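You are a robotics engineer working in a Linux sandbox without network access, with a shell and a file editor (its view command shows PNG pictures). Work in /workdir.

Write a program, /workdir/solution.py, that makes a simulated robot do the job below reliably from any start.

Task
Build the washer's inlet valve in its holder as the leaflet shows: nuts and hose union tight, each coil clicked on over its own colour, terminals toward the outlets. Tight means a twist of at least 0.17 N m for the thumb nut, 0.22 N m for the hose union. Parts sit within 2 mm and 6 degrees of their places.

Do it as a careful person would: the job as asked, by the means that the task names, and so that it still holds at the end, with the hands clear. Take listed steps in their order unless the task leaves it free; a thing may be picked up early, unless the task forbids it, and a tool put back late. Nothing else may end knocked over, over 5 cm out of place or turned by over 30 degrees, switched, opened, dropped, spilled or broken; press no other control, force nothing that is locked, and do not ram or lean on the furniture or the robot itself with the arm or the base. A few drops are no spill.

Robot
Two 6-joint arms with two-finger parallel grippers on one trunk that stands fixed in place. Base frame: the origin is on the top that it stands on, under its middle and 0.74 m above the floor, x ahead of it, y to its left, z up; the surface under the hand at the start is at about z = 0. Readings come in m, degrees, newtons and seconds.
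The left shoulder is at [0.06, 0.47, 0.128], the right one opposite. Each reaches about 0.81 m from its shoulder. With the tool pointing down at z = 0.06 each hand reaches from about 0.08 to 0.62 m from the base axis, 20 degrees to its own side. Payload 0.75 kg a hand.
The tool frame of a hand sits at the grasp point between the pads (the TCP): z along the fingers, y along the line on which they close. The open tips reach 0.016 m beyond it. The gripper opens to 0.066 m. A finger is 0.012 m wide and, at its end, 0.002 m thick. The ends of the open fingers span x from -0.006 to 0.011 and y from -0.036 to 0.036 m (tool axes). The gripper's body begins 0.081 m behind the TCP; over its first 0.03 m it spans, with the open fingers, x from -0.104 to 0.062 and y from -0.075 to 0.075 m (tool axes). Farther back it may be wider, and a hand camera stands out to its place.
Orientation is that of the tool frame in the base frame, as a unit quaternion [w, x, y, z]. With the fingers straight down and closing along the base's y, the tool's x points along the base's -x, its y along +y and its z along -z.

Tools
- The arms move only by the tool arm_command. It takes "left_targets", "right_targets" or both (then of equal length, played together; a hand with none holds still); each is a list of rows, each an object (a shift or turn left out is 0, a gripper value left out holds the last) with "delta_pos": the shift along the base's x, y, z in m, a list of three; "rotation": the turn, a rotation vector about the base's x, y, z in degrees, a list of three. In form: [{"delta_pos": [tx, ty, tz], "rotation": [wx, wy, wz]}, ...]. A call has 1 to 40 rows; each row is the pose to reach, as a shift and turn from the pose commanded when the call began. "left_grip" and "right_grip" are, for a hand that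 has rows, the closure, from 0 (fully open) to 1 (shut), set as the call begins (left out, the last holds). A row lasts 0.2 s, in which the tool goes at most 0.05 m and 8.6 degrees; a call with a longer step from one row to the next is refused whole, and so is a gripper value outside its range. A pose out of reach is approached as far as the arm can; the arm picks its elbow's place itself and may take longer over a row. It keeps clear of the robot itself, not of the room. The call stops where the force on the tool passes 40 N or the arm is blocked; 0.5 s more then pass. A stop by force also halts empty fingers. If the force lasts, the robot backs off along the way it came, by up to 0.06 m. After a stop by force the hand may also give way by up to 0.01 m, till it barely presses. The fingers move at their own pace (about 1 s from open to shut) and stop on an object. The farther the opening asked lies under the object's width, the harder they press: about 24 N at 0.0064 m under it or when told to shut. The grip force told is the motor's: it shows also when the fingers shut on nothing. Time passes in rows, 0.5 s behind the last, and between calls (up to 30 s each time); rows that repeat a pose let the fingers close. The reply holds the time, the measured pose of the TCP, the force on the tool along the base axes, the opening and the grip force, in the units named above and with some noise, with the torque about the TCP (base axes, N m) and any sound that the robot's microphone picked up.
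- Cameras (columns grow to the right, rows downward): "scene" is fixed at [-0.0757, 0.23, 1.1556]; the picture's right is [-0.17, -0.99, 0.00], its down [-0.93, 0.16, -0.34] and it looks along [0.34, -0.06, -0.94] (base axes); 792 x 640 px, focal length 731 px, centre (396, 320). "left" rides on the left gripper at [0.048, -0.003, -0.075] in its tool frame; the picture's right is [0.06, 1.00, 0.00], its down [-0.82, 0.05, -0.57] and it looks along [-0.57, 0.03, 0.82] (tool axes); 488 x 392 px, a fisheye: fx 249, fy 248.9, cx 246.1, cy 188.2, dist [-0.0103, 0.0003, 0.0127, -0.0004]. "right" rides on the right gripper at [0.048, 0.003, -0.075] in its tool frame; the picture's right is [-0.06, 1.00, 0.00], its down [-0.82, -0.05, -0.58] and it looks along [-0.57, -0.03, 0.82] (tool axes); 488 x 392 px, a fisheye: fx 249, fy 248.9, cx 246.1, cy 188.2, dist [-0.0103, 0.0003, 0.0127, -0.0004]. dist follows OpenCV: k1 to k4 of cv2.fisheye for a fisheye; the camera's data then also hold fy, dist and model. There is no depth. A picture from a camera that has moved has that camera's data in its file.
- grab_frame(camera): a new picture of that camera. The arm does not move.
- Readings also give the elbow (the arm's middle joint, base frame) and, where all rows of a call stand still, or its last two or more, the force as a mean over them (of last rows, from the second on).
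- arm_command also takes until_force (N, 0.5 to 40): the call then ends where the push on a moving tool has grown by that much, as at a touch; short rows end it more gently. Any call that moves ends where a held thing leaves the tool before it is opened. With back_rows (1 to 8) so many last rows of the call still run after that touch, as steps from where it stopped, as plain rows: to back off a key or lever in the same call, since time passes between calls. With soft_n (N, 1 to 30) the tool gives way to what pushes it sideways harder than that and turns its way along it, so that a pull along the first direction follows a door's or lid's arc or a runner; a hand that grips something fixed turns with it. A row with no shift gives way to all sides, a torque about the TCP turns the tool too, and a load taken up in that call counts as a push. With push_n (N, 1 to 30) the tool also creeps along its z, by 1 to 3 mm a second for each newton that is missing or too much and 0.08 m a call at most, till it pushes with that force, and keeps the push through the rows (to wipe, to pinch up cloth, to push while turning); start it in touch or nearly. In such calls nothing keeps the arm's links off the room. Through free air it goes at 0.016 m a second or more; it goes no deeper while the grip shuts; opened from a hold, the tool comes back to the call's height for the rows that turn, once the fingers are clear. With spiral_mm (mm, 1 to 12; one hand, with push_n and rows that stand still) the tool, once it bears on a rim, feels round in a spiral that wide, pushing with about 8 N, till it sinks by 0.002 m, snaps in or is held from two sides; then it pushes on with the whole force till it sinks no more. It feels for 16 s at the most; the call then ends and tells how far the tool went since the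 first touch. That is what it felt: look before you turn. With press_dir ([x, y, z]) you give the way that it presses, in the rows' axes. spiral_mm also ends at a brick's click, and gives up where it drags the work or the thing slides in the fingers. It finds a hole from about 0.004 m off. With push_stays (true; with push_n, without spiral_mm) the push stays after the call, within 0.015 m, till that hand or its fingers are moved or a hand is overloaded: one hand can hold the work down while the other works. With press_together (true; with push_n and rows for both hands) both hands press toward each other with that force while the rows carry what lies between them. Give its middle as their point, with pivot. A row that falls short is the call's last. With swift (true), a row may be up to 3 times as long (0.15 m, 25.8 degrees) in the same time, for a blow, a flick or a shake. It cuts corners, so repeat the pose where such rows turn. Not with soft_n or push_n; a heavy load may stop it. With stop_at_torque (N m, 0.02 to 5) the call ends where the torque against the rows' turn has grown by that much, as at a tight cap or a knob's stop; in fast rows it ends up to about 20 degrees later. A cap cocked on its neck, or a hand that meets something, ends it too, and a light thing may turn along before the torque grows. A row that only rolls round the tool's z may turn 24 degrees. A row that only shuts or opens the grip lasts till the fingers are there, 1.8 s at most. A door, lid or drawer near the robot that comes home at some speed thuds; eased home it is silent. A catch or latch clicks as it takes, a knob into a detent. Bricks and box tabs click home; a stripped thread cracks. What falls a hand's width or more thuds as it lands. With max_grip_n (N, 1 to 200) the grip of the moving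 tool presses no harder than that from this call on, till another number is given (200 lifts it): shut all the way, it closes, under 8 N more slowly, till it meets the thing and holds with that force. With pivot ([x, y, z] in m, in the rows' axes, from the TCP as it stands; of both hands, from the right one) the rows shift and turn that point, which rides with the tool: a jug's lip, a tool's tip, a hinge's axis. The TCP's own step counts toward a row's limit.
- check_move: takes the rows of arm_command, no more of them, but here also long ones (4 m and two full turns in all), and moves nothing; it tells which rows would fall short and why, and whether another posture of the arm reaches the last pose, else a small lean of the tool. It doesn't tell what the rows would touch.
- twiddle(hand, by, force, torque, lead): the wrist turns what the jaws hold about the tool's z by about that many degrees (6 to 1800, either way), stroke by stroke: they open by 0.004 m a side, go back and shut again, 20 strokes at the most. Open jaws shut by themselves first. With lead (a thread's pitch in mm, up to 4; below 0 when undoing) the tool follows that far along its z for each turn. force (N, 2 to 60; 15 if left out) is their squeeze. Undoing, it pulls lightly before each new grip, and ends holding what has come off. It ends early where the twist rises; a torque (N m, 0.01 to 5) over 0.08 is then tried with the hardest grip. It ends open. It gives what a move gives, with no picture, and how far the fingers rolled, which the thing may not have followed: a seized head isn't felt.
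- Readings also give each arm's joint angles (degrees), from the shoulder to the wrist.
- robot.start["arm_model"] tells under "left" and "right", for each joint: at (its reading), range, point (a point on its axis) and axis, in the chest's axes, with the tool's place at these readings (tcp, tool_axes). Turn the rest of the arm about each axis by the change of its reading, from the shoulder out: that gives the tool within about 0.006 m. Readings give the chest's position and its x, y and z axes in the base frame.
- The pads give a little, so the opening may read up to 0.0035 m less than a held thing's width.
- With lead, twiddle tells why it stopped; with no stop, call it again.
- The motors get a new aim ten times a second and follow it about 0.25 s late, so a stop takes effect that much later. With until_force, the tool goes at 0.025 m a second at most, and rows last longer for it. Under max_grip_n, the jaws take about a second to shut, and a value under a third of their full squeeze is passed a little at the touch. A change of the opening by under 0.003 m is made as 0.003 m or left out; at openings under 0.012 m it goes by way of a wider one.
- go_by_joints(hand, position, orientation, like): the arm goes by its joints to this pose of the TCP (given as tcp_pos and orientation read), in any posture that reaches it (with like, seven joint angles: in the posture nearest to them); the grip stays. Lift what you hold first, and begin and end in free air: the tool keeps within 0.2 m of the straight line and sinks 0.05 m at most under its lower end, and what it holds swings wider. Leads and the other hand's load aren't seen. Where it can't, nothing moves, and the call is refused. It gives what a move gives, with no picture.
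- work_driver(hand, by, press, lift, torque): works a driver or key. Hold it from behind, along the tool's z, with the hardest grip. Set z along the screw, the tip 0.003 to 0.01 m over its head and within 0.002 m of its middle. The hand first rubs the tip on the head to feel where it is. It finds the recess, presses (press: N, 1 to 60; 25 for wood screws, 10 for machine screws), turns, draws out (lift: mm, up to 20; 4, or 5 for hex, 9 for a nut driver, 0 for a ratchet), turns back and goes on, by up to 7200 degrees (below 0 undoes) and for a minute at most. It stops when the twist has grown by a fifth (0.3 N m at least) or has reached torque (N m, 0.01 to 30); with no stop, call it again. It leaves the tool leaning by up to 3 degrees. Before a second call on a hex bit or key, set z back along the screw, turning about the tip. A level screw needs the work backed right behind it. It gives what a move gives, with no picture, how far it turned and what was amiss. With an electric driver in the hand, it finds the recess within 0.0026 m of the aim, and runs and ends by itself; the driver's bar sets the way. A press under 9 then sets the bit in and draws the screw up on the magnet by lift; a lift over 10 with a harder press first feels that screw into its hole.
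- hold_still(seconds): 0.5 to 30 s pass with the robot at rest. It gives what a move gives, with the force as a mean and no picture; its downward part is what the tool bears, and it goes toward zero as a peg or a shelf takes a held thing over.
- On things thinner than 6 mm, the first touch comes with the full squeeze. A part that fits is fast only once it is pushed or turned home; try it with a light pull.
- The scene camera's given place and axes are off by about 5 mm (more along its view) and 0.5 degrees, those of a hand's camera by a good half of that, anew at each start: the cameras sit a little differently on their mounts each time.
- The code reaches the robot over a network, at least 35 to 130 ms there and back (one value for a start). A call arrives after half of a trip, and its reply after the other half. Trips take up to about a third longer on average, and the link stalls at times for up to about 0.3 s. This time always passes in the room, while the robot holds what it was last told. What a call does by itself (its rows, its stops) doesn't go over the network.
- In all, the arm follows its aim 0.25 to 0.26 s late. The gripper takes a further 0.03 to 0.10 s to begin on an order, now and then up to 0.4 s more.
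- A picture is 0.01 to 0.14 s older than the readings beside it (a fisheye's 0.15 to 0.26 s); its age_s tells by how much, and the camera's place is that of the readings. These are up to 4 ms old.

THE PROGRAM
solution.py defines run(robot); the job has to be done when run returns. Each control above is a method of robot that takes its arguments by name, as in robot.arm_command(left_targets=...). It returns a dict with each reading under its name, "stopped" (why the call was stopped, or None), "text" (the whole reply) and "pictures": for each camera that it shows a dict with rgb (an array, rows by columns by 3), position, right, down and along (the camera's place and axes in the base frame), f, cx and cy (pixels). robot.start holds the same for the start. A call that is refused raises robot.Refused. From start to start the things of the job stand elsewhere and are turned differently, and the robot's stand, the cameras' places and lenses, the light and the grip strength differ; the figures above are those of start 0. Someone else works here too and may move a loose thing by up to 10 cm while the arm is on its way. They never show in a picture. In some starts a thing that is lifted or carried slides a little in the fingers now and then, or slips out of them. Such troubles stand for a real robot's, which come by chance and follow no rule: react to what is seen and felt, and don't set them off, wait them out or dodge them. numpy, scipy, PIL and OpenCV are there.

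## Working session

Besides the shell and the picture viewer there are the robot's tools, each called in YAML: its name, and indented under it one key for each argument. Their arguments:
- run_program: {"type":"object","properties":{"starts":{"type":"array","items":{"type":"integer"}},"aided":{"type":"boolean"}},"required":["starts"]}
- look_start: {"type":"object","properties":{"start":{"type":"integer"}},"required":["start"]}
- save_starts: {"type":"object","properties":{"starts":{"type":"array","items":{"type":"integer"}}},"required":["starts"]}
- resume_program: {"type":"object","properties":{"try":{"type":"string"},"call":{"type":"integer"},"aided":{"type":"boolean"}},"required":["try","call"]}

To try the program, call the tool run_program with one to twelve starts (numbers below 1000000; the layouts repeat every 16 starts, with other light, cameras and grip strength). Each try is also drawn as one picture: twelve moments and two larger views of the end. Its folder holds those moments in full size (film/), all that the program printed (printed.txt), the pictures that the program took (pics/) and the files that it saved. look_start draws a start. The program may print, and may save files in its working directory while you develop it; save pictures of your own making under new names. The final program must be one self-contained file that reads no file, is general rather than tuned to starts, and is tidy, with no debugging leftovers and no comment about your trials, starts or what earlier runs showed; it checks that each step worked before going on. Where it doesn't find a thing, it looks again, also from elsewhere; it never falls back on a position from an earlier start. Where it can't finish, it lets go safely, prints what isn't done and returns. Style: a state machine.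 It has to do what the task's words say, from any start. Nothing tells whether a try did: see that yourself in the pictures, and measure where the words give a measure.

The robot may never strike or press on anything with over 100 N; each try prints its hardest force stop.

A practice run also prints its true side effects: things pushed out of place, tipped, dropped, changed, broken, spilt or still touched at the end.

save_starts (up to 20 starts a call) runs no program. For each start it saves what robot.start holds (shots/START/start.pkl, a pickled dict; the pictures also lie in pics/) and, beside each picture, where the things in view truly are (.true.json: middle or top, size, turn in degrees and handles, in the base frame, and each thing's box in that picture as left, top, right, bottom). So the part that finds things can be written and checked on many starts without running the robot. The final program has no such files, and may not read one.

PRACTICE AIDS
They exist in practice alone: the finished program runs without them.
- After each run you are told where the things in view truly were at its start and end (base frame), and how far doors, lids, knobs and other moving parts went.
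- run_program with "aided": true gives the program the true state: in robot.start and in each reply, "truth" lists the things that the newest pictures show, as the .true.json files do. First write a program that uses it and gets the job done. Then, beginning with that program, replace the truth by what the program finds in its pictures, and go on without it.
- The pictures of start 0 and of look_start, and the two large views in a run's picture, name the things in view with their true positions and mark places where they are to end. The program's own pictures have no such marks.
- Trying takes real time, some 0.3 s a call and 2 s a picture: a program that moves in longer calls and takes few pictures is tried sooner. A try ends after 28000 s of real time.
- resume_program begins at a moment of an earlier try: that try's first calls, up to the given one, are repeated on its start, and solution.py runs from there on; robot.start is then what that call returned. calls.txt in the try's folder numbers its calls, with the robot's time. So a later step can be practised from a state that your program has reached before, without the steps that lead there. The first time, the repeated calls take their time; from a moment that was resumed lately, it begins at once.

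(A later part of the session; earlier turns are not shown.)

View /workdir/v/leaf.png

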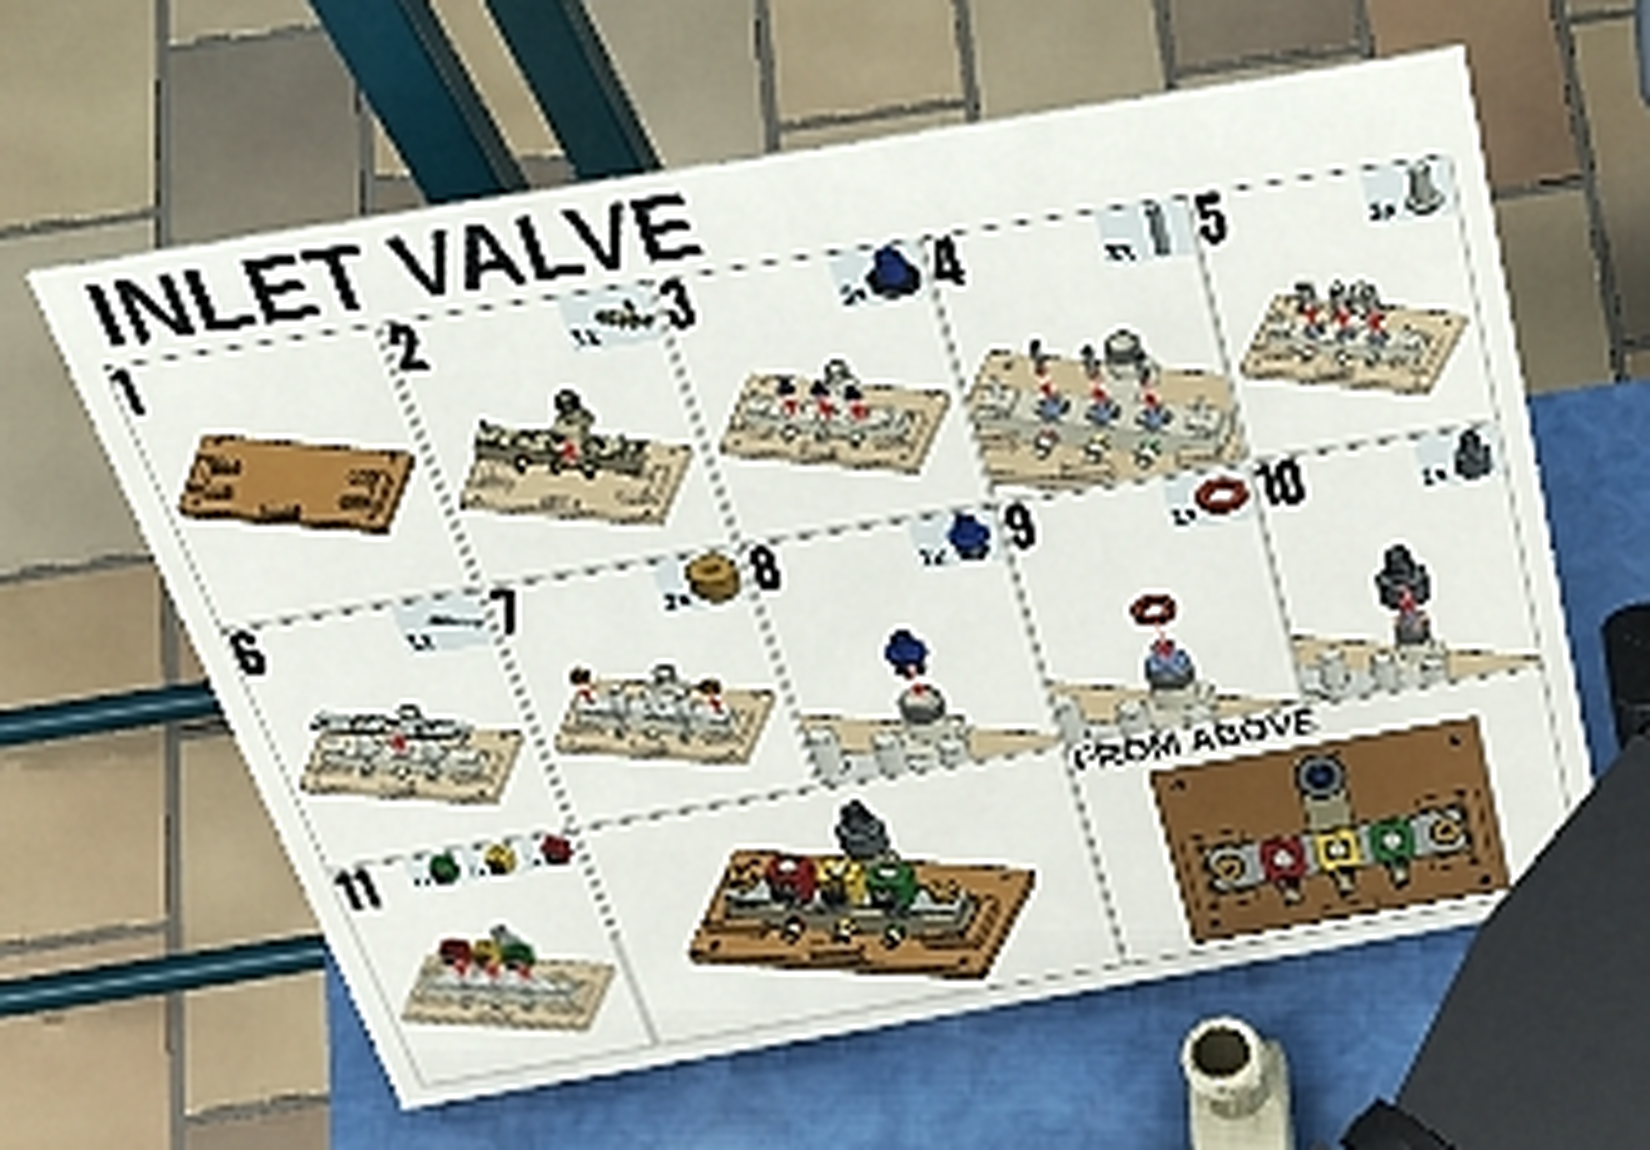

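View /workdir/v/g0.png

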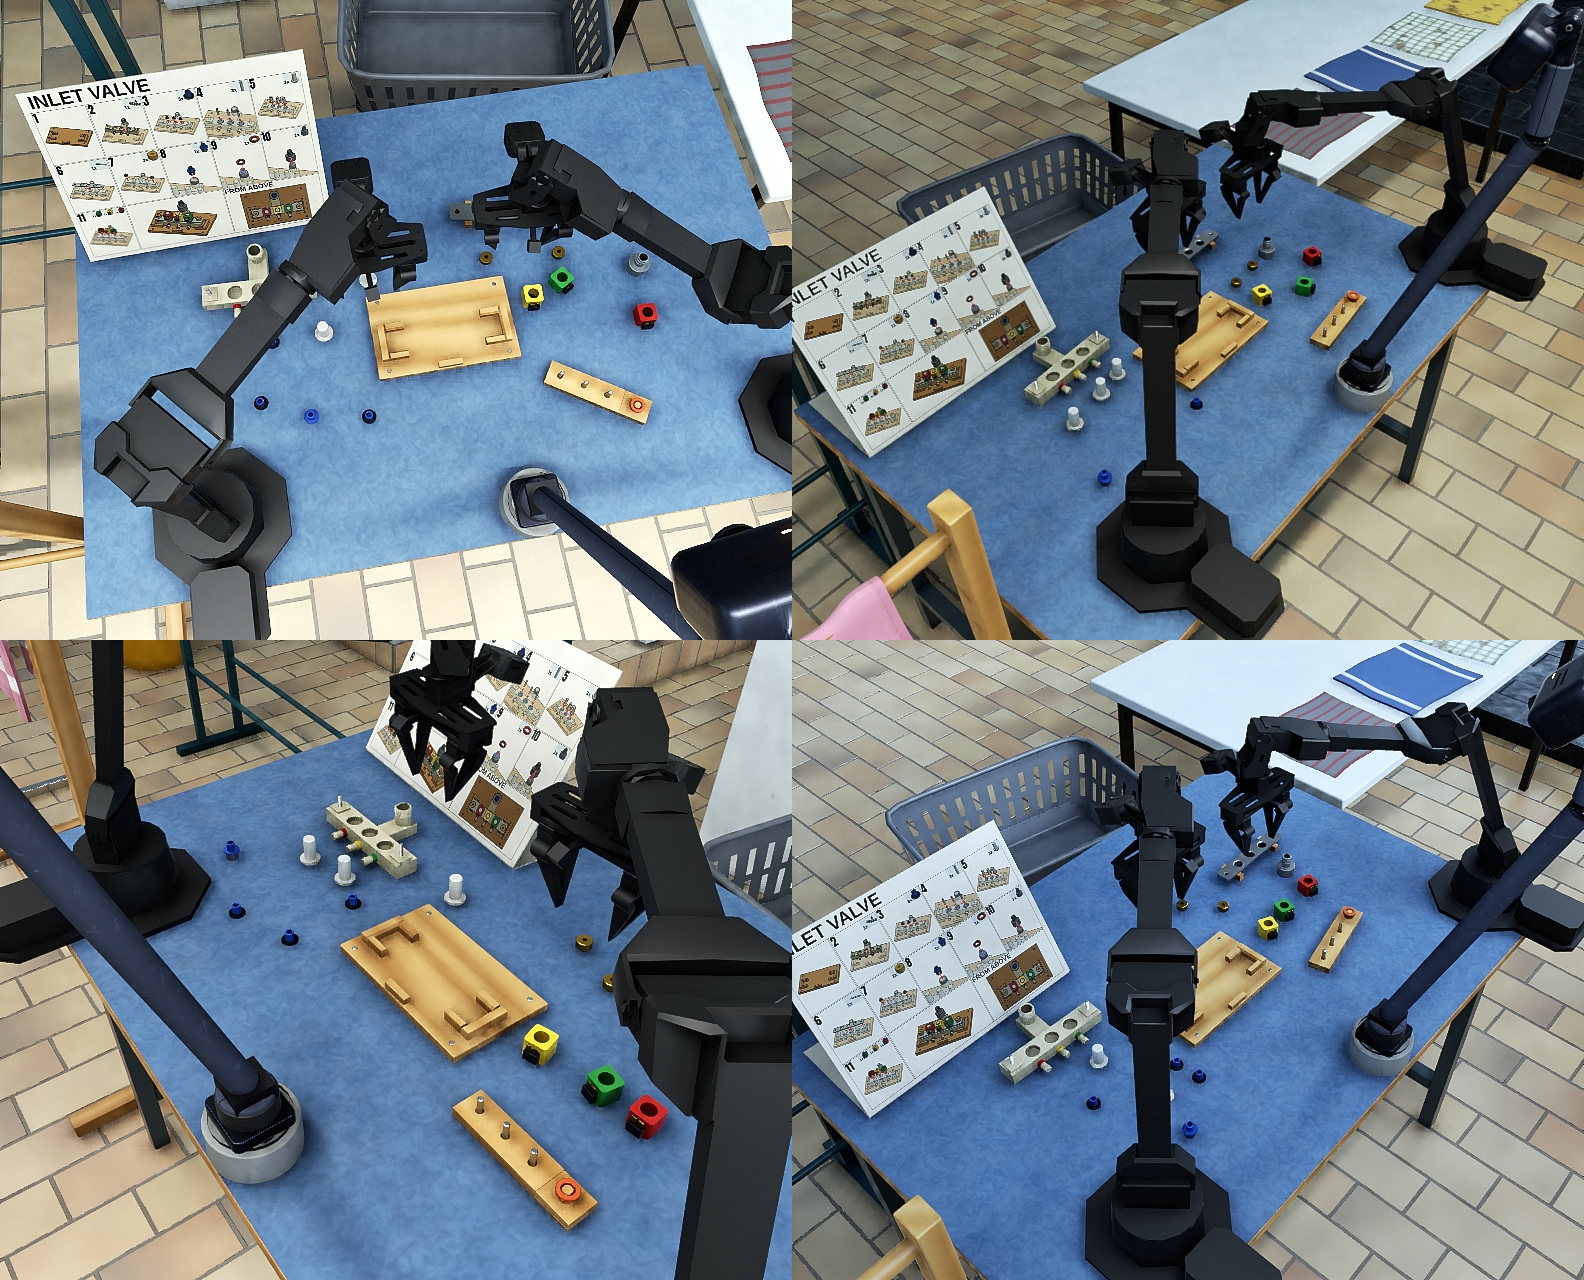

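View /workdir/v/g1.png

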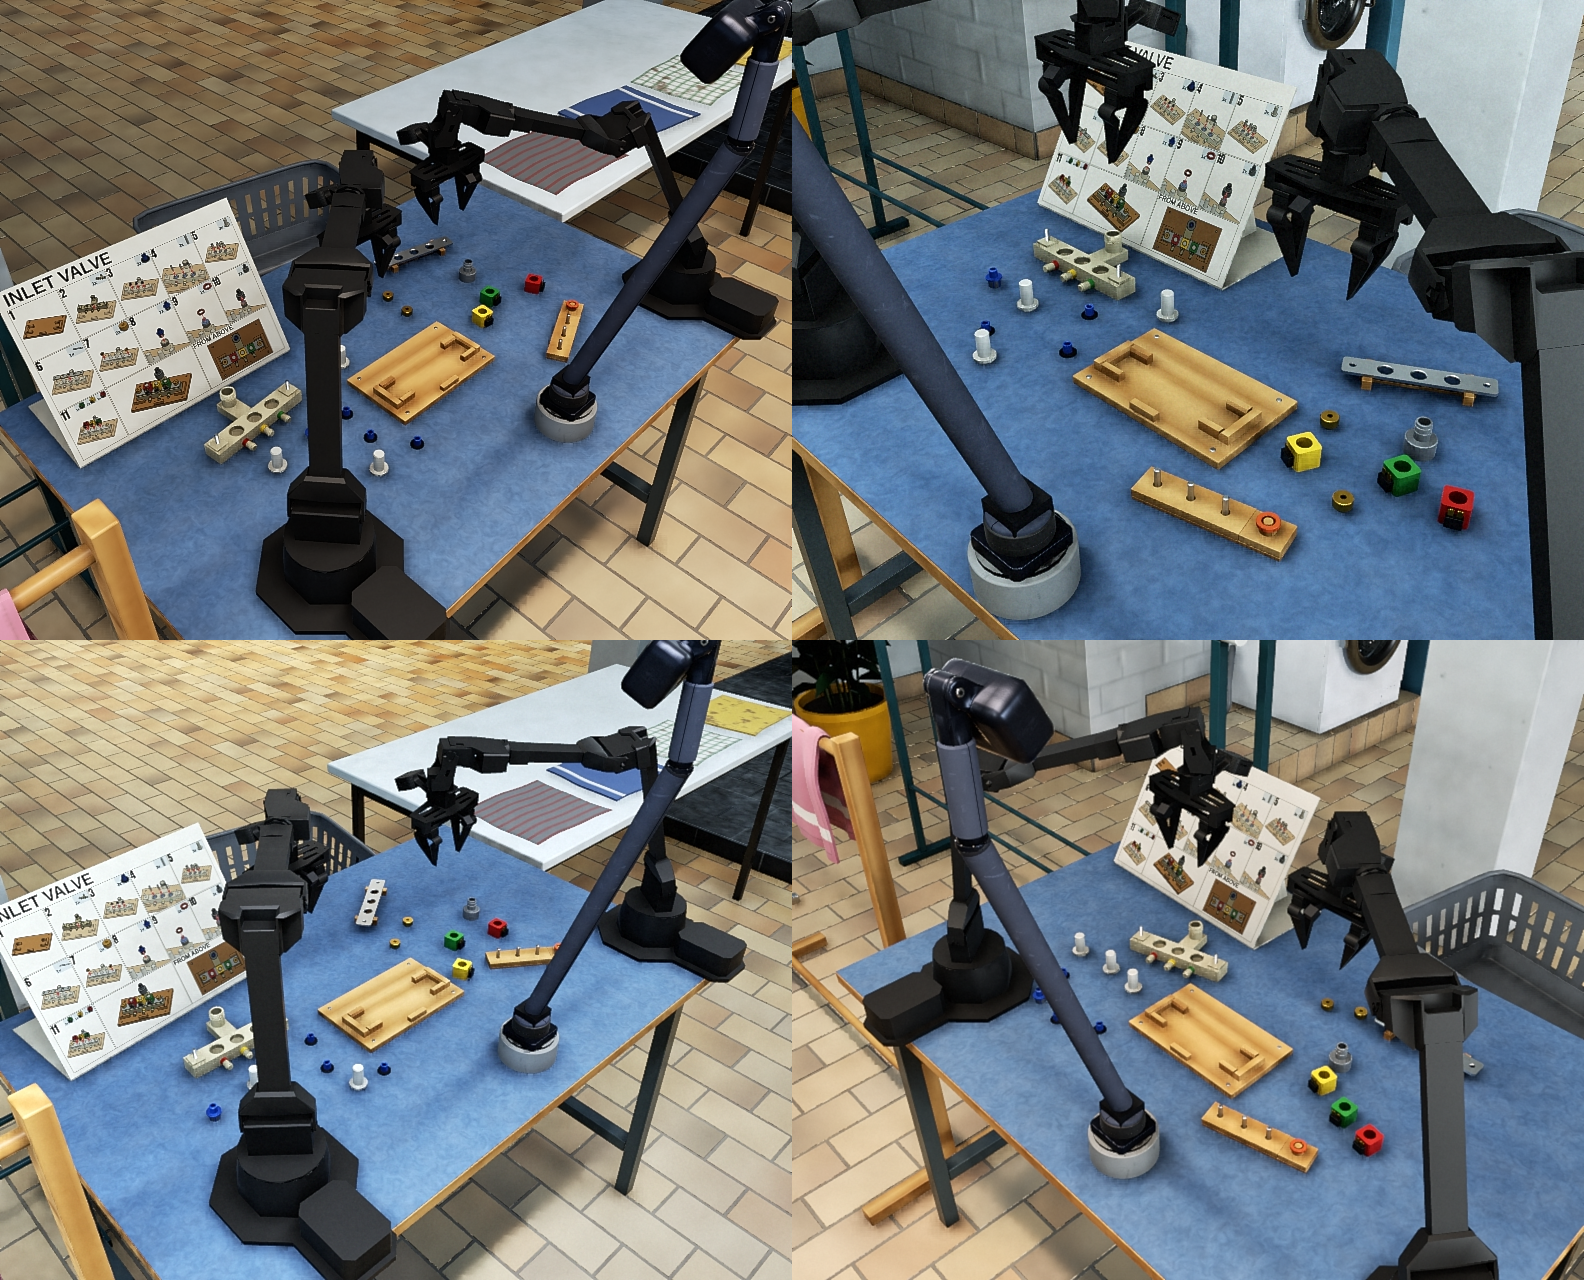

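View /workdir/v/g2.png

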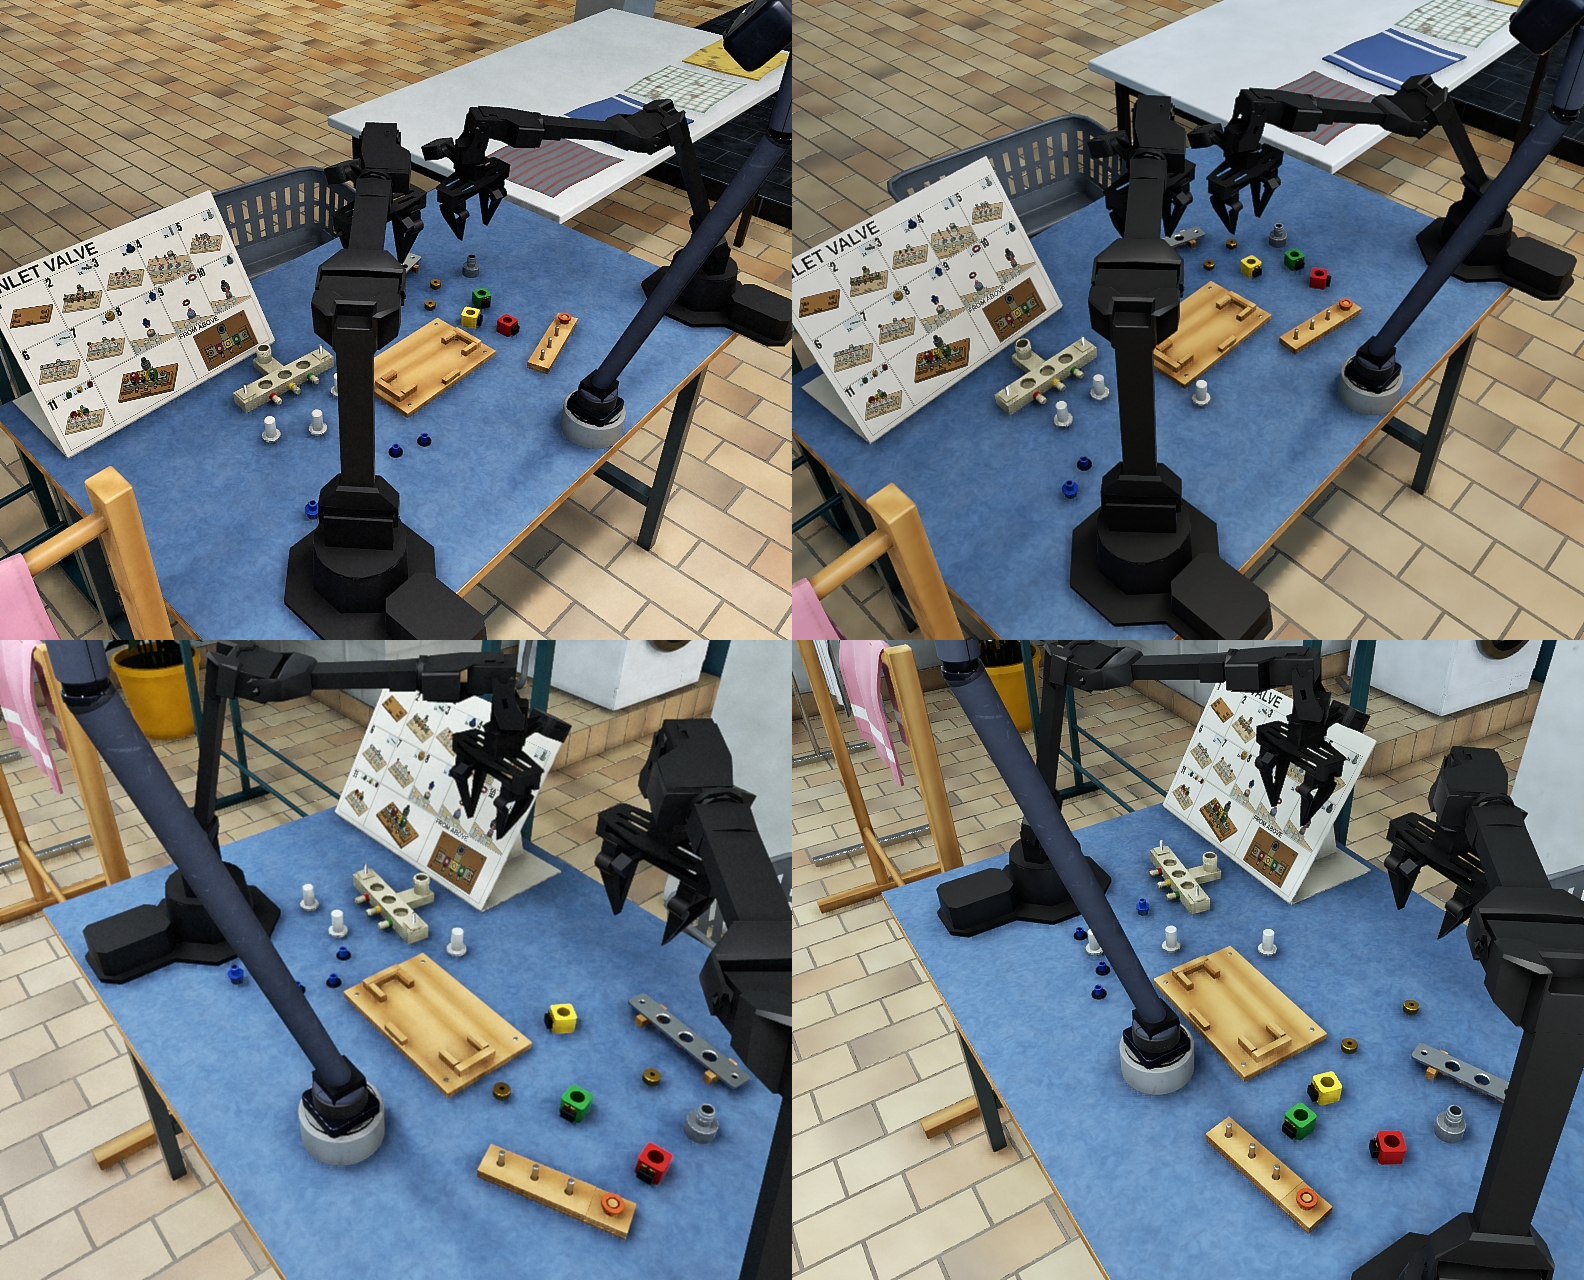

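View /workdir/v/g3.png

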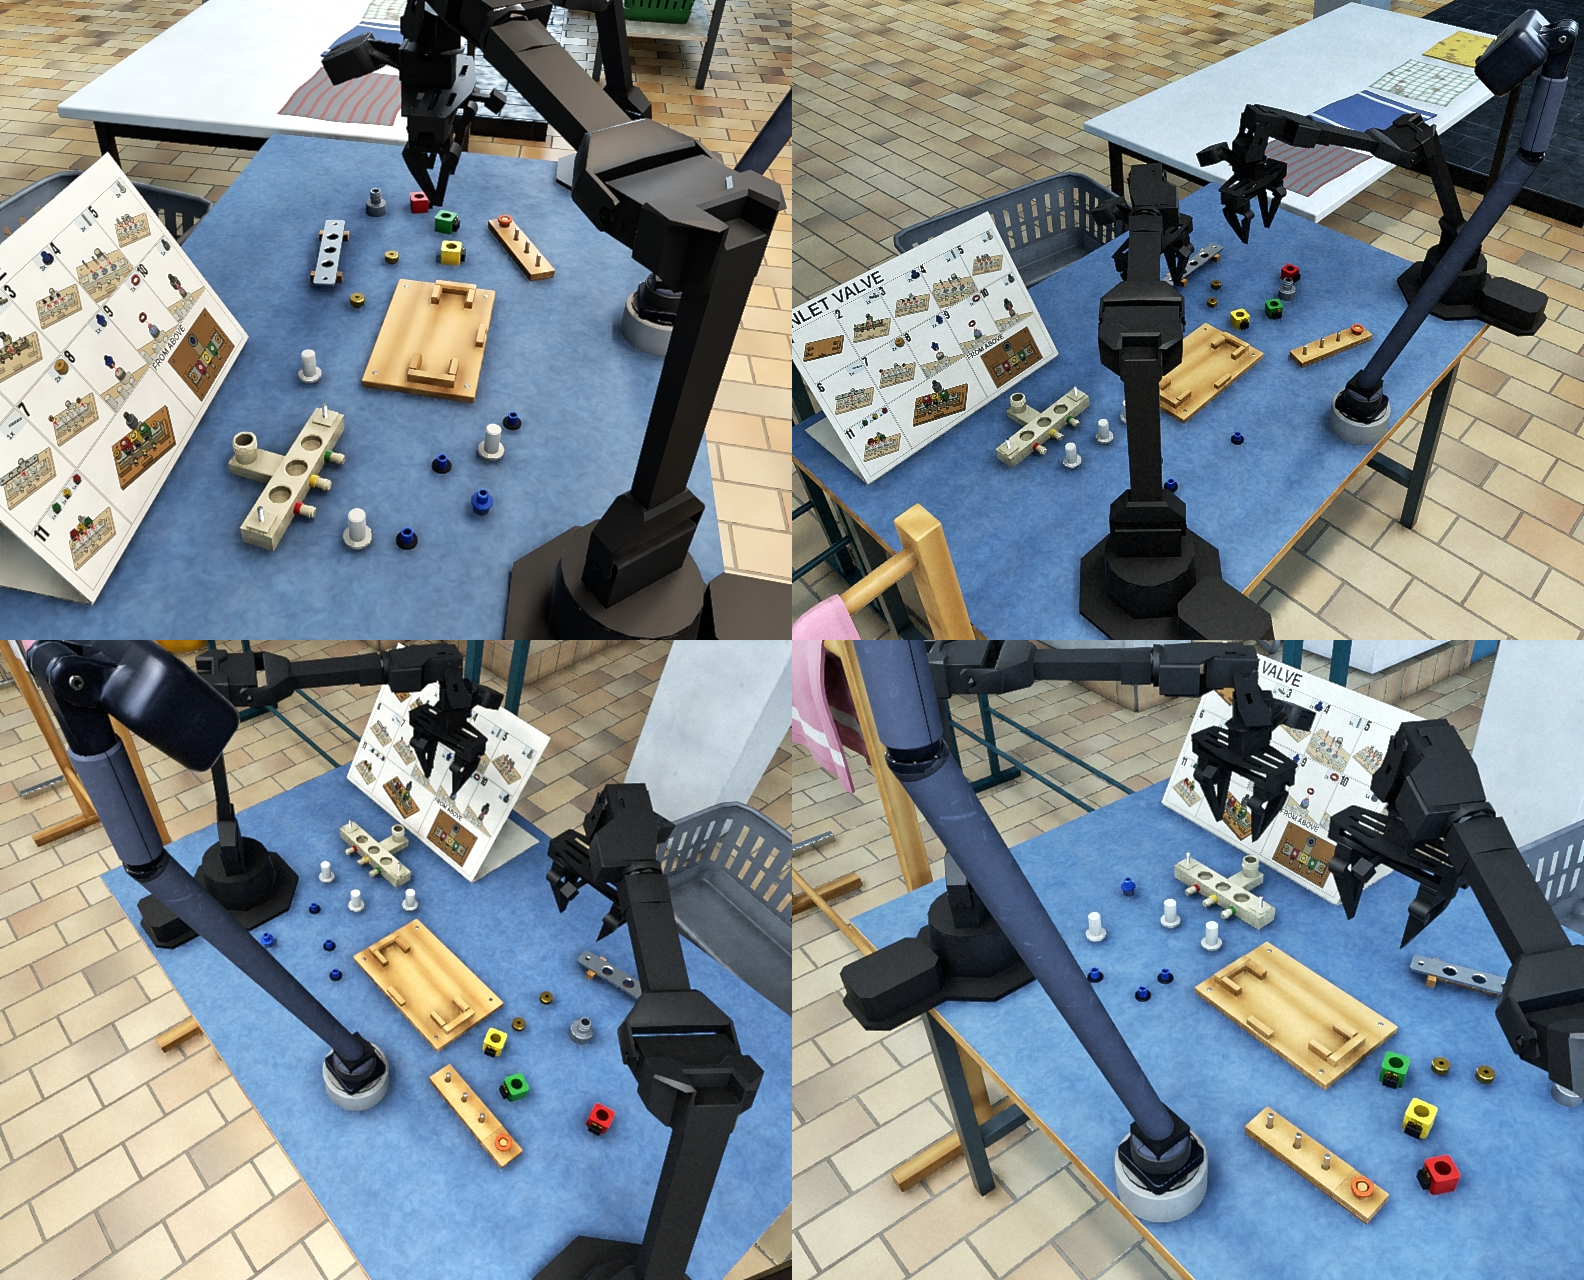

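```bash
cd /workdir; python3 -c "
import json,collections,numpy as np,pickle
D=collections.defaultdict(list)
for s in range(16):
    seen=set()
    for c in ['scene','left','right']:
        for t in json.load(open(f'shots/{s}/pics/000_{c}.true.json'))['things']:
            k=(t['name'],tuple(t['centre']))
            if k in seen: continue
            seen.add(k); D[t['name']].append(t['centre']+[t['yaw']]+t['size'])
            ex=set(t)-{'name','centre','size','yaw','tilt','foot_top_z','box'}
            if ex: print(t)
np.set_printoptions(precision=3,suppress=True,linewidth=150)
for k,v in D.items():
    v=np.array(v); print(k,len(v),v.min(0),v.max(0))
for s in range(16):
    d=pickle.load(open(f'shots/{s}/start.pkl','rb')); p=d['pictures']
    print(s,d['left_tcp_pos'],d['right_tcp_pos'],p['scene']['position'],p['scene']['f'],p['scene']['rgb'].shape,p['left']['f'],p['left']['cx'],p['left']['cy'],p['right']['f'],p['left']['rgb'].shape,d['arm_model']['left']['point'][1])
"
```

```text
valve body 16 [  0.279   0.274   0.024 -99.      0.188   0.118   0.048] [  0.464   0.389   0.024 -76.      0.188   0.118   0.048]
diaphragm 48 [   0.001    0.167    0.008 -128.       0.023    0.023    0.016] [  0.351   0.419   0.008 -53.      0.023   0.023   0.016]
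plunger 48 [   0.009   -0.233    0.02  -124.       0.007    0.007    0.03 ] [  0.215  -0.014   0.02  -61.      0.007   0.007   0.03 ]
guide tube 48 [   0.045    0.112    0.021 -127.       0.03     0.03     0.042] [  0.448   0.428   0.021 -64.      0.03    0.03    0.042]
clamp plate 16 [   0.336   -0.268    0.016 -108.       0.186    0.032    0.004] [  0.573  -0.054   0.016 -52.      0.186   0.032   0.004]
inlet strainer 16 [   0.025    0.314    0.014 -122.       0.024    0.024    0.028] [  0.314   0.474   0.014 -54.      0.024   0.024   0.028]
seal ring 16 [   0.027   -0.279    0.025 -124.       0.024    0.024    0.005] [  0.238  -0.138   0.025 -61.      0.024   0.024   0.005]
red coil 16 [   0.159   -0.288    0.013 -122.       0.03     0.038    0.026] [  0.389  -0.111   0.013 -63.      0.03    0.038   0.026]
yellow coil 16 [   0.155   -0.163    0.013 -120.       0.03     0.038    0.026] [  0.342  -0.029   0.013 -63.      0.03    0.038   0.026]
green coil 16 [   0.092   -0.216    0.013 -125.       0.03     0.038    0.026] [  0.353  -0.081   0.013 -60.      0.03    0.038   0.026]
0 [0.2926, 0.1988, 0.2748] [0.3519, -0.032, 0.2149] [-0.076  0.23   1.156] 731.1 (640, 792, 3) 249.0 246.1 188.2 249.0 (392, 488, 3) [0.06, 0.47, 0.0]
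1 [0.3132, 0.1632, 0.2637] [0.3376, -0.1021, 0.216] [-0.404  0.97   1.086] 819.4 (640, 792, 3) 249.0 246.1 188.2 249.0 (392, 488, 3) [0.06, 0.47, 0.0]
2 [0.3712, 0.1901, 0.216] [0.3388, -0.0978, 0.2157] [-0.176 -0.488  0.723] 823.3 (640, 792, 3) 249.0 246.1 188.2 249.0 (392, 488, 3) [0.06, 0.47, 0.0]
3 [0.2988, 0.1892, 0.2897] [0.3425, -0.0833, 0.2159] [-0.351  0.874  1.137] 866.0 (640, 792, 3) 249.0 246.1 188.2 249.0 (392, 488, 3) [0.06, 0.47, 0.0]
4 [0.3207, 0.1462, 0.2168] [0.3443, -0.0767, 0.237] [-0.491  0.888  0.998] 820.6 (640, 792, 3) 249.0 246.1 188.2 249.0 (392, 488, 3) [0.06, 0.47, 0.0]
5 [0.2911, 0.2014, 0.2988] [0.3446, -0.076, 0.2149] [-0.325 -0.492  0.652] 879.2 (640, 792, 3) 249.0 246.1 188.2 249.0 (392, 488, 3) [0.06, 0.47, 0.0]
6 [0.3562, 0.2178, 0.2169] [0.3284, -0.1285, 0.2163] [-0.589  0.862  0.947] 806.1 (640, 792, 3) 249.0 246.1 188.2 249.0 (392, 488, 3) [0.06, 0.47, 0.0]
7 [0.3029, 0.1824, 0.2988] [0.3475, -0.0624, 0.2151] [-0.531 -0.66   0.988] 879.2 (640, 792, 3) 249.0 246.1 188.2 249.0 (392, 488, 3) [0.06, 0.47, 0.0]
8 [0.2959, 0.1943, 0.2845] [0.3415, -0.0856, 0.215] [-0.467  0.949  0.978] 830.7 (640, 792, 3) 249.0 246.1 188.2 249.0 (392, 488, 3) [0.06, 0.47, 0.0]
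9 [0.2938, 0.197, 0.2865] [0.2887, -0.0145, 0.2147] [-0.419  0.91   1.036] 839.5 (640, 792, 3) 249.0 246.1 188.2 249.0 (392, 488, 3) [0.06, 0.47, 0.0]
10 [0.3754, 0.1812, 0.2159] [0.328, -0.1286, 0.252] [-0.292 -0.504  0.754] 765.6 (640, 792, 3) 249.0 246.1 188.2 249.0 (392, 488, 3) [0.06, 0.47, 0.0]
11 [0.3236, 0.14, 0.2378] [0.3223, -0.1427, 0.2159] [-0.34  -0.607  0.784] 752.5 (640, 792, 3) 249.0 246.1 188.2 249.0 (392, 488, 3) [0.06, 0.47, 0.0]
12 [0.2908, 0.202, 0.3097] [0.3446, -0.0755, 0.2154] [0.183 0.916 0.681] 776.4 (640, 792, 3) 249.0 246.1 188.2 249.0 (392, 488, 3) [0.06, 0.47, 0.0]
13 [0.2984, 0.1898, 0.2588] [0.2838, -0.0507, 0.2647] [-0.436  0.968  1.033] 817.2 (640, 792, 3) 249.0 246.1 188.2 249.0 (392, 488, 3) [0.06, 0.47, 0.0]
14 [0.4028, 0.2903, 0.2166] [0.3402, -0.0922, 0.2381] [-0.218 -0.378  0.903] 626.1 (640, 792, 3) 249.0 246.1 188.2 249.0 (392, 488, 3) [0.06, 0.47, 0.0]
15 [0.3445, 0.2359, 0.2171] [0.2864, -0.0349, 0.2403] [-0.322 -0.388  0.771] 806.7 (640, 792, 3) 249.0 246.1 188.2 249.0 (392, 488, 3) [0.06, 0.47, 0.0]
```

look_start:
  start: 5

```text
time_s: 0.0
left_tcp_pos: [0.2911, 0.2014, 0.2988]
left_orientation: [-0.004, 0.002, 1.0, 0.005]
left_wrist_force: [0.4, -0.3, -0.4]
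left_torque: [0.0, 0.01, 0.02]
left_opening: 0.066
left_grasp_force: 0.0
left_joint angles: [49.3, 1.2, 0.0, 75.0, 0.0, 104.7, 49.1]
left_elbow: [0.1031, 0.4201, 0.4269]
right_tcp_pos: [0.3446, -0.076, 0.2149]
right_orientation: [-0.005, -0.002, 1.0, -0.007]
right_wrist_force: [-0.1, 0.3, 0.5]
right_torque: [-0.02, 0.0, 0.03]
right_opening: 0.066
right_grasp_force: 0.1
right_joint angles: [54.1, 28.1, 0.0, 52.3, 0.1, 100.6, 53.9]
right_elbow: [0.174, -0.3131, 0.365]
chest position: [-0.0, 0.0001, 0.128]
chest axes: [[1.0, 0.0, 0.0], [0.0, 1.0, 0.0], [0.0, 0.0, 1.0]]
pictures: runs/002_start5/pics/000_scene.png, runs/002_start5/pics/000_right.png, runs/002_start5/pics/000_left.png
```

View /workdir/runs/002_start5/pics/000_scene.png

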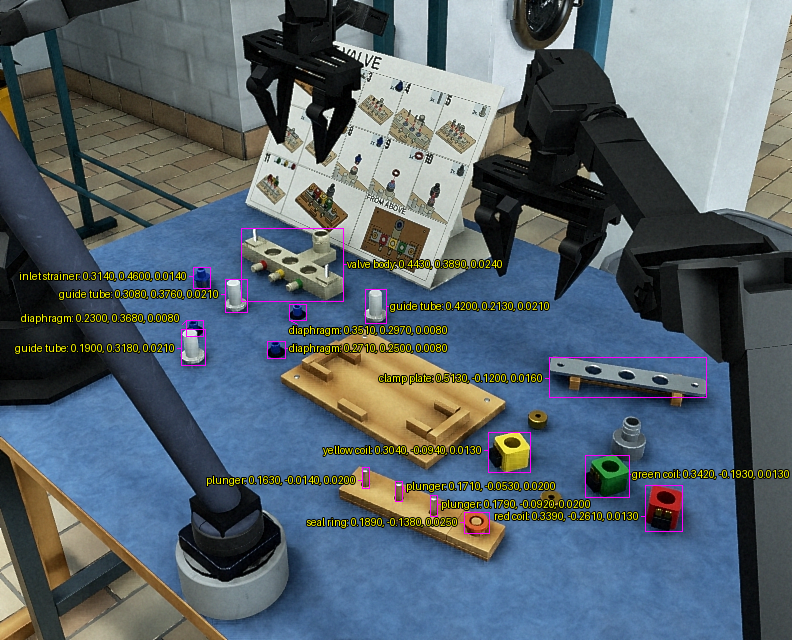

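```bash
cd /workdir; cat > solution.py <<'EOF'
import numpy as np, pickle, time
from scipy.spatial.transform import Rotation as Rot
DOWN=np.array([[-1,0,0],[0,1,0],[0,0,-1.]])
def Rq(q): return Rot.from_quat([q[1],q[2],q[3],q[0]]).as_matrix()
def run(robot):
    log=[]
    st=robot.start
    print([m for m in dir(robot) if not m.startswith('_')])
    cmd={h:[np.array(st[h+'_tcp_pos']),Rq(st[h+'_orientation'])] for h in('left','right')}
    def go(h,p,R=DOWN,grip=None,**kw):
        p0,R0=cmd[h]; d=np.array(p)-p0; w=Rot.from_matrix(R@R0.T).as_rotvec(degrees=True)
        n=int(max(np.linalg.norm(d)/0.03,np.linalg.norm(w)/8,1))+1
        rows=[{'delta_pos':list(d*i/n),'rotation':list(w*i/n)} for i in range(1,n+1)]
        a={h+'_targets':rows}
        if grip is not None: a[h+'_grip']=grip
        t=time.time()
        r=robot.arm_command(**a,**kw); cmd[h]=[np.array(p),R]
        print(h,np.round(p,3),r[h+'_tcp_pos'],r[h+'_orientation'],r[h+'_wrist_force'],r['time_s'],list(r.get('pictures',{})),round(time.time()-t,2))
        return r
    def pic(c):
        t=time.time()
        r=robot.grab_frame(camera=c); log.append(r); print('pic',round(time.time()-t,2),r.get('time_s'))
        return r
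    r=go('left',[0.30,0.30,0.2]); print(r['text']); print(r.keys())
    r=pic('left'); print(r['text']); print(r.keys())
    for p in [[0.40,0.37,0.12],[0.42,0.37,0.07],[0.32,0.30,0.08],[0.22,0.33,0.06],[0.18,0.25,0.04],[0.3,0.15,0.15],[0.3,0.1,0.08],[0.3,0.3,0.2]]:
        go('left',p); pic('left')
    for p in [[0.3,0.05,0.15],[0.33,-0.11,0.07],[0.45,-0.06,0.08],[0.36,-0.24,0.07],[0.16,-0.13,0.07],[0.13,-0.18,0.06],[0.3,-0.2,0.2]]:
        go('right',p); pic('right')
    pic('scene')
    pickle.dump(log,open('log.pkl','wb'))
EOF
```

```text
(no output)
```

run_program:
  starts: [0]
  aided: true

```text
start 0: the program ran to its end; ended at 28 s after 33 calls; force stops 0; side effects: none; picture: runs/003_start0/film.png
truly, at the start (base frame, m): valve body middle [0.435, 0.371, 0.024], turned -92.0 degrees; diaphragm middle [0.177, 0.224, 0.008], turned -85.0 degrees; plunger middle [0.188, -0.09, 0.02], turned -123.0 degrees; guide tube middle [0.41, 0.188, 0.021], turned -79.0 degrees; diaphragm middle [0.328, 0.362, 0.008], turned -112.0 degrees; plunger middle [0.166, -0.124, 0.02], turned -123.0 degrees; guide tube middle [0.328, 0.275, 0.021], turned -99.0 degrees; diaphragm middle [0.228, 0.392, 0.008], turned -93.0 degrees; plunger middle [0.144, -0.157, 0.02], turned -123.0 degrees; guide tube middle [0.329, 0.426, 0.021], turned -105.0 degrees; clamp plate middle [0.493, -0.064, 0.016], turned -100.0 degrees; inlet strainer middle [0.19, 0.314, 0.014], turned -122.0 degrees; seal ring middle [0.118, -0.196, 0.025], turned -123.0 degrees; red coil middle [0.263, -0.257, 0.013], turned -93.0 degrees; yellow coil middle [0.327, -0.078, 0.013], turned -94.0 degrees; green coil middle [0.348, -0.135, 0.013], turned -60.0 degrees
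truly, at the end (base frame, m): valve body middle [0.435, 0.371, 0.024], turned -92.0 degrees; diaphragm middle [0.177, 0.224, 0.008], turned -85.0 degrees; plunger middle [0.188, -0.09, 0.02], turned -123.0 degrees; guide tube middle [0.41, 0.188, 0.021], turned -79.0 degrees; diaphragm middle [0.328, 0.362, 0.008], turned -112.0 degrees; plunger middle [0.166, -0.124, 0.02], turned -123.0 degrees; guide tube middle [0.328, 0.275, 0.021], turned -99.0 degrees; diaphragm middle [0.228, 0.392, 0.008], turned -93.0 degrees; plunger middle [0.144, -0.157, 0.02], turned -123.0 degrees; guide tube middle [0.329, 0.426, 0.021], turned -105.0 degrees; clamp plate middle [0.493, -0.064, 0.016], turned -100.0 degrees; inlet strainer middle [0.19, 0.314, 0.014], turned -122.0 degrees; seal ring middle [0.118, -0.196, 0.025], turned -123.0 degrees; red coil middle [0.263, -0.257, 0.013], turned -93.0 degrees; yellow coil middle [0.327, -0.078, 0.013], turned -94.0 degrees; green coil middle [0.348, -0.135, 0.013], turned -60.0 degrees
.3001]
left joints allow a turn about the tool's z of: [210.0, -140.0]
chest position: [0.0001, -0.0, 0.1282]
chest axes: [[1.0, 0.0, 0.0], [0.0, 1.0, 0.0], [0.0, 0.0, 1.0]]
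dict_keys(['stopped', 'text', 'time_s', 'left_tcp_pos', 'left_orientation', 'left_wrist_force', 'left_torque', 'left_opening', 'left_grasp_force', 'left_joint angles', 'left_elbow', 'right_tcp_pos', 'right_orientation', 'right_wrist_force', 'right_torque', 'right_opening', 'right_grasp_force', 'right_joint angles', 'right_elbow', "left joints allow a turn about the tool's z of", 'chest position', 'chest axes', 'truth', 'pictures'])
pic 0.64 None
taken
dict_keys(['stopped', 'text', 'taken', 'truth', 'pictures'])
left [0.4  0.37 0.12] [0.3919, 0.3723, 0.1217] [-0.005, -0.001, 1.0, -0.001] [-3.7, 0.5, -0.4] 3.3 [] 0.89
pic 0.54 None
left [0.42 0.37 0.07] [0.4171, 0.3706, 0.0742] [0.0, 0.0, 1.0, -0.003] [0.9, -0.1, 2.9] 4.3 [] 0.53
pic 0.49 None
left [0.32 0.3  0.08] [0.3181, 0.302, 0.0788] [-0.006, -0.001, 1.0, 0.001] [6.1, -3.1, -0.2] 6.0 [] 0.84
pic 0.62 None
left [0.22 0.33 0.06] [0.2214, 0.3309, 0.0641] [-0.002, -0.002, 1.0, 0.0] [4.3, -2.2, 0.3] 7.5 [] 0.78
pic 0.51 None
left [0.18 0.25 0.04] [0.1755, 0.2553, 0.0432] [0.0, -0.002, 1.0, 0.002] [-1.4, 4.4, 1.1] 9.0 [] 0.78
pic 0.57 None
left [0.3  0.15 0.15] [0.2963, 0.1529, 0.1501] [0.001, 0.0, 1.0, 0.0] [-3.7, 4.5, -2.5] 11.2 [] 1.07
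pic 0.68 None
left [0.3  0.1  0.08] [0.2971, 0.1059, 0.0796] [-0.002, 0.0, 1.0, 0.004] [-3.5, 5.5, 0.4] 12.5 [] 0.65
pic 0.51 None
left [0.3 0.3 0.2] [0.3022, 0.2975, 0.1992] [0.0, 0.0, 1.0, 0.0] [3.8, -2.9, 1.1] 14.8 [] 1.06
pic 0.53 None
right [0.3  0.05 0.15] [0.3185, 0.016, 0.1802] [-0.001, -0.003, 1.0, -0.001] [-0.8, -3.0, 0.0] 16.1 [] 0.67
pic 0.54 None
right [ 0.33 -0.11  0.07] [0.3471, -0.1492, 0.0933] [-0.009, 0.0, 1.0, -0.007] [5.6, 6.3, 0.3] 18.3 [] 1.15
pic 0.68 None
right [ 0.45 -0.06  0.08] [0.4682, -0.0979, 0.1077] [-0.004, 0.0, 1.0, -0.001] [-8.2, -7.4, -2.7] 20.0 [] 0.87
pic 0.55 None
right [ 0.36 -0.24  0.07] [0.3803, -0.2773, 0.0979] [-0.01, -0.001, 1.0, -0.002] [5.6, 4.2, 0.0] 22.1 [] 1.07
pic 0.65 None
right [ 0.16 -0.13  0.07] [0.1801, -0.1675, 0.1008] [-0.003, -0.002, 1.0, -0.003] [-0.2, -3.1, -1.4] 24.4 [] 1.06
pic 0.7 None
right [ 0.13 -0.18  0.06] [0.1496, -0.2139, 0.0936] [-0.002, -0.001, 1.0, -0.003] [2.3, 4.0, -0.2] 25.5 [] 0.52
pic 0.52 None
right [ 0.3 -0.2  0.2] [0.3188, -0.2366, 0.2312] [-0.002, 0.0, 1.0, 0.001] [-3.0, -3.7, -2.9] 27.8 [] 1.05
pic 0.62 None
pic 0.56 None
```

```bash
cd /workdir; ls runs/003_start0 runs/003_start0/pics | head -80 | tr '\n' ' '; head -c 1500 runs/003_start0/printed.txt; head -5 runs/003_start0/calls.txt | cut -c1-300; cat > mont.py <<'EOF'
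import sys
from PIL import Image
def mont(files,out,cols=3,scale=1.0,crop=None):
    ims=[Image.open(f).convert('RGB') for f in files]
    if crop: ims=[i.crop(crop) for i in ims]
    ims=[i.resize((int(i.width*scale),int(i.height*scale)),Image.LANCZOS) for i in ims]
    w=max(i.width for i in ims);h=max(i.height for i in ims)
    W=Image.new('RGB',(w*cols,h*((len(ims)+cols-1)//cols)))
    for k,i in enumerate(ims): W.paste(i,((k%cols)*w,(k//cols)*h))
    W.save(out)
if __name__=='__main__':
    mont(sys.argv[4:],sys.argv[1],int(sys.argv[2]),float(sys.argv[3]))
EOF
python3 mont.py v/m.png 3 1 $(ls runs/003_start0/pics/*left.png | tail -9);python3 mont.py v/m2.png 3 1 $(ls runs/003_start0/pics/*right.png | tail -7|head -6)
```

```text
runs/003_start0: calls.txt film film.png log.pkl pics printed.txt solution.py  runs/003_start0/pics: 000_left.json 000_left.png 000_right.json 000_right.png 000_scene.json 000_scene.png 002_left.json 002_left.png 004_left.json 004_left.png 006_left.json 006_left.png 009_left.json 009_left.png 011_left.json 011_left.png 013_left.json 013_left.png 016_left.json 016_left.png 018_left.json 018_left.png 020_left.json 020_left.png 022_right.json 022_right.png 025_right.json 025_right.png 027_right.json 027_right.png 029_right.json 029_right.png 032_right.json 032_right.png 034_right.json 034_right.png 036_right.json 036_right.png 037_scene.json 037_scene.png ['Refused', 'start']
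left [0.3 0.3 0.2] [0.2999, 0.3005, 0.2023] [-0.004, -0.001, 1.0, 0.003] [4.6, -2.9, 1.1] 1.6 [] 0.89
time_s: 1.6
left_tcp_pos: [0.2999, 0.3005, 0.2023]
left_orientation: [-0.004, -0.001, 1.0, 0.003]
left_wrist_force: [4.6, -2.9, 1.1]
left_torque: [0.14, 0.13, 0.01]
left_opening: 0.066
left_grasp_force: 0.1
left_joint angles: [35.2, -11.7, 0.0, 107.8, 0.1, 84.5, 35.2]
left_elbow: [0.058, 0.4717, 0.4341]
right_tcp_pos: [0.3519, -0.0322, 0.2164]
right_orientation: [-0.005, -0.002, 1.0, -0.007]
right_wrist_force: [1.3, 0.6, 1.8]
right_torque: [-0.11, 0.03, 0.0]
right_opening: 0.066
right_grasp_force: 0.0
right_joint angles: [56.3, 44.6, 0.0, 22.6, 0.1, 113.8, 56.1]
right_elbow: [0.1999, -0.26, 0.3001]
left joints allow a turn about the tool's z of: [210.0, -140.0]
chest position: [0.0001, -0.0, 0.1282]
chest axes: [[1.0, 0.0, 0.0], [0.0, 1.0, 0.0], [0.0, 0.0, 1.0]]
dict_keys(['stopped', 'text', 'time_s', 'left_tcp_pos', 'left_orientation', 'left_wrist_force', 'left_torque', 'left_opening', 'left_grasp_force', 'left_joint angles', 'left_elbow', 'right_tcp_pos', 'right_orientation', 'right_wrist_force', 'right_torque', 'right_opening', 'right_grasp_force', 'right_joint angles', 'right_elbow', "left joints allow a turn about the tool's z of", 'chest position', 'chest axes', 'truth', 'pictures'])
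pic 0.64 None
taken
dict_keys(['stopped', 'text', 'taken', 'truth', 'pictures'])
left [0.4  0.37 0.12] [0.3919, 0.3723, 0.1217] [-0.005, -0.001, 1.0, -0.001] [-3.7, 0.51 1.6 s arm_command
2 1.7 s grab_frame
3 3.3 s arm_command
4 3.4 s grab_frame
5 4.3 s arm_command
```

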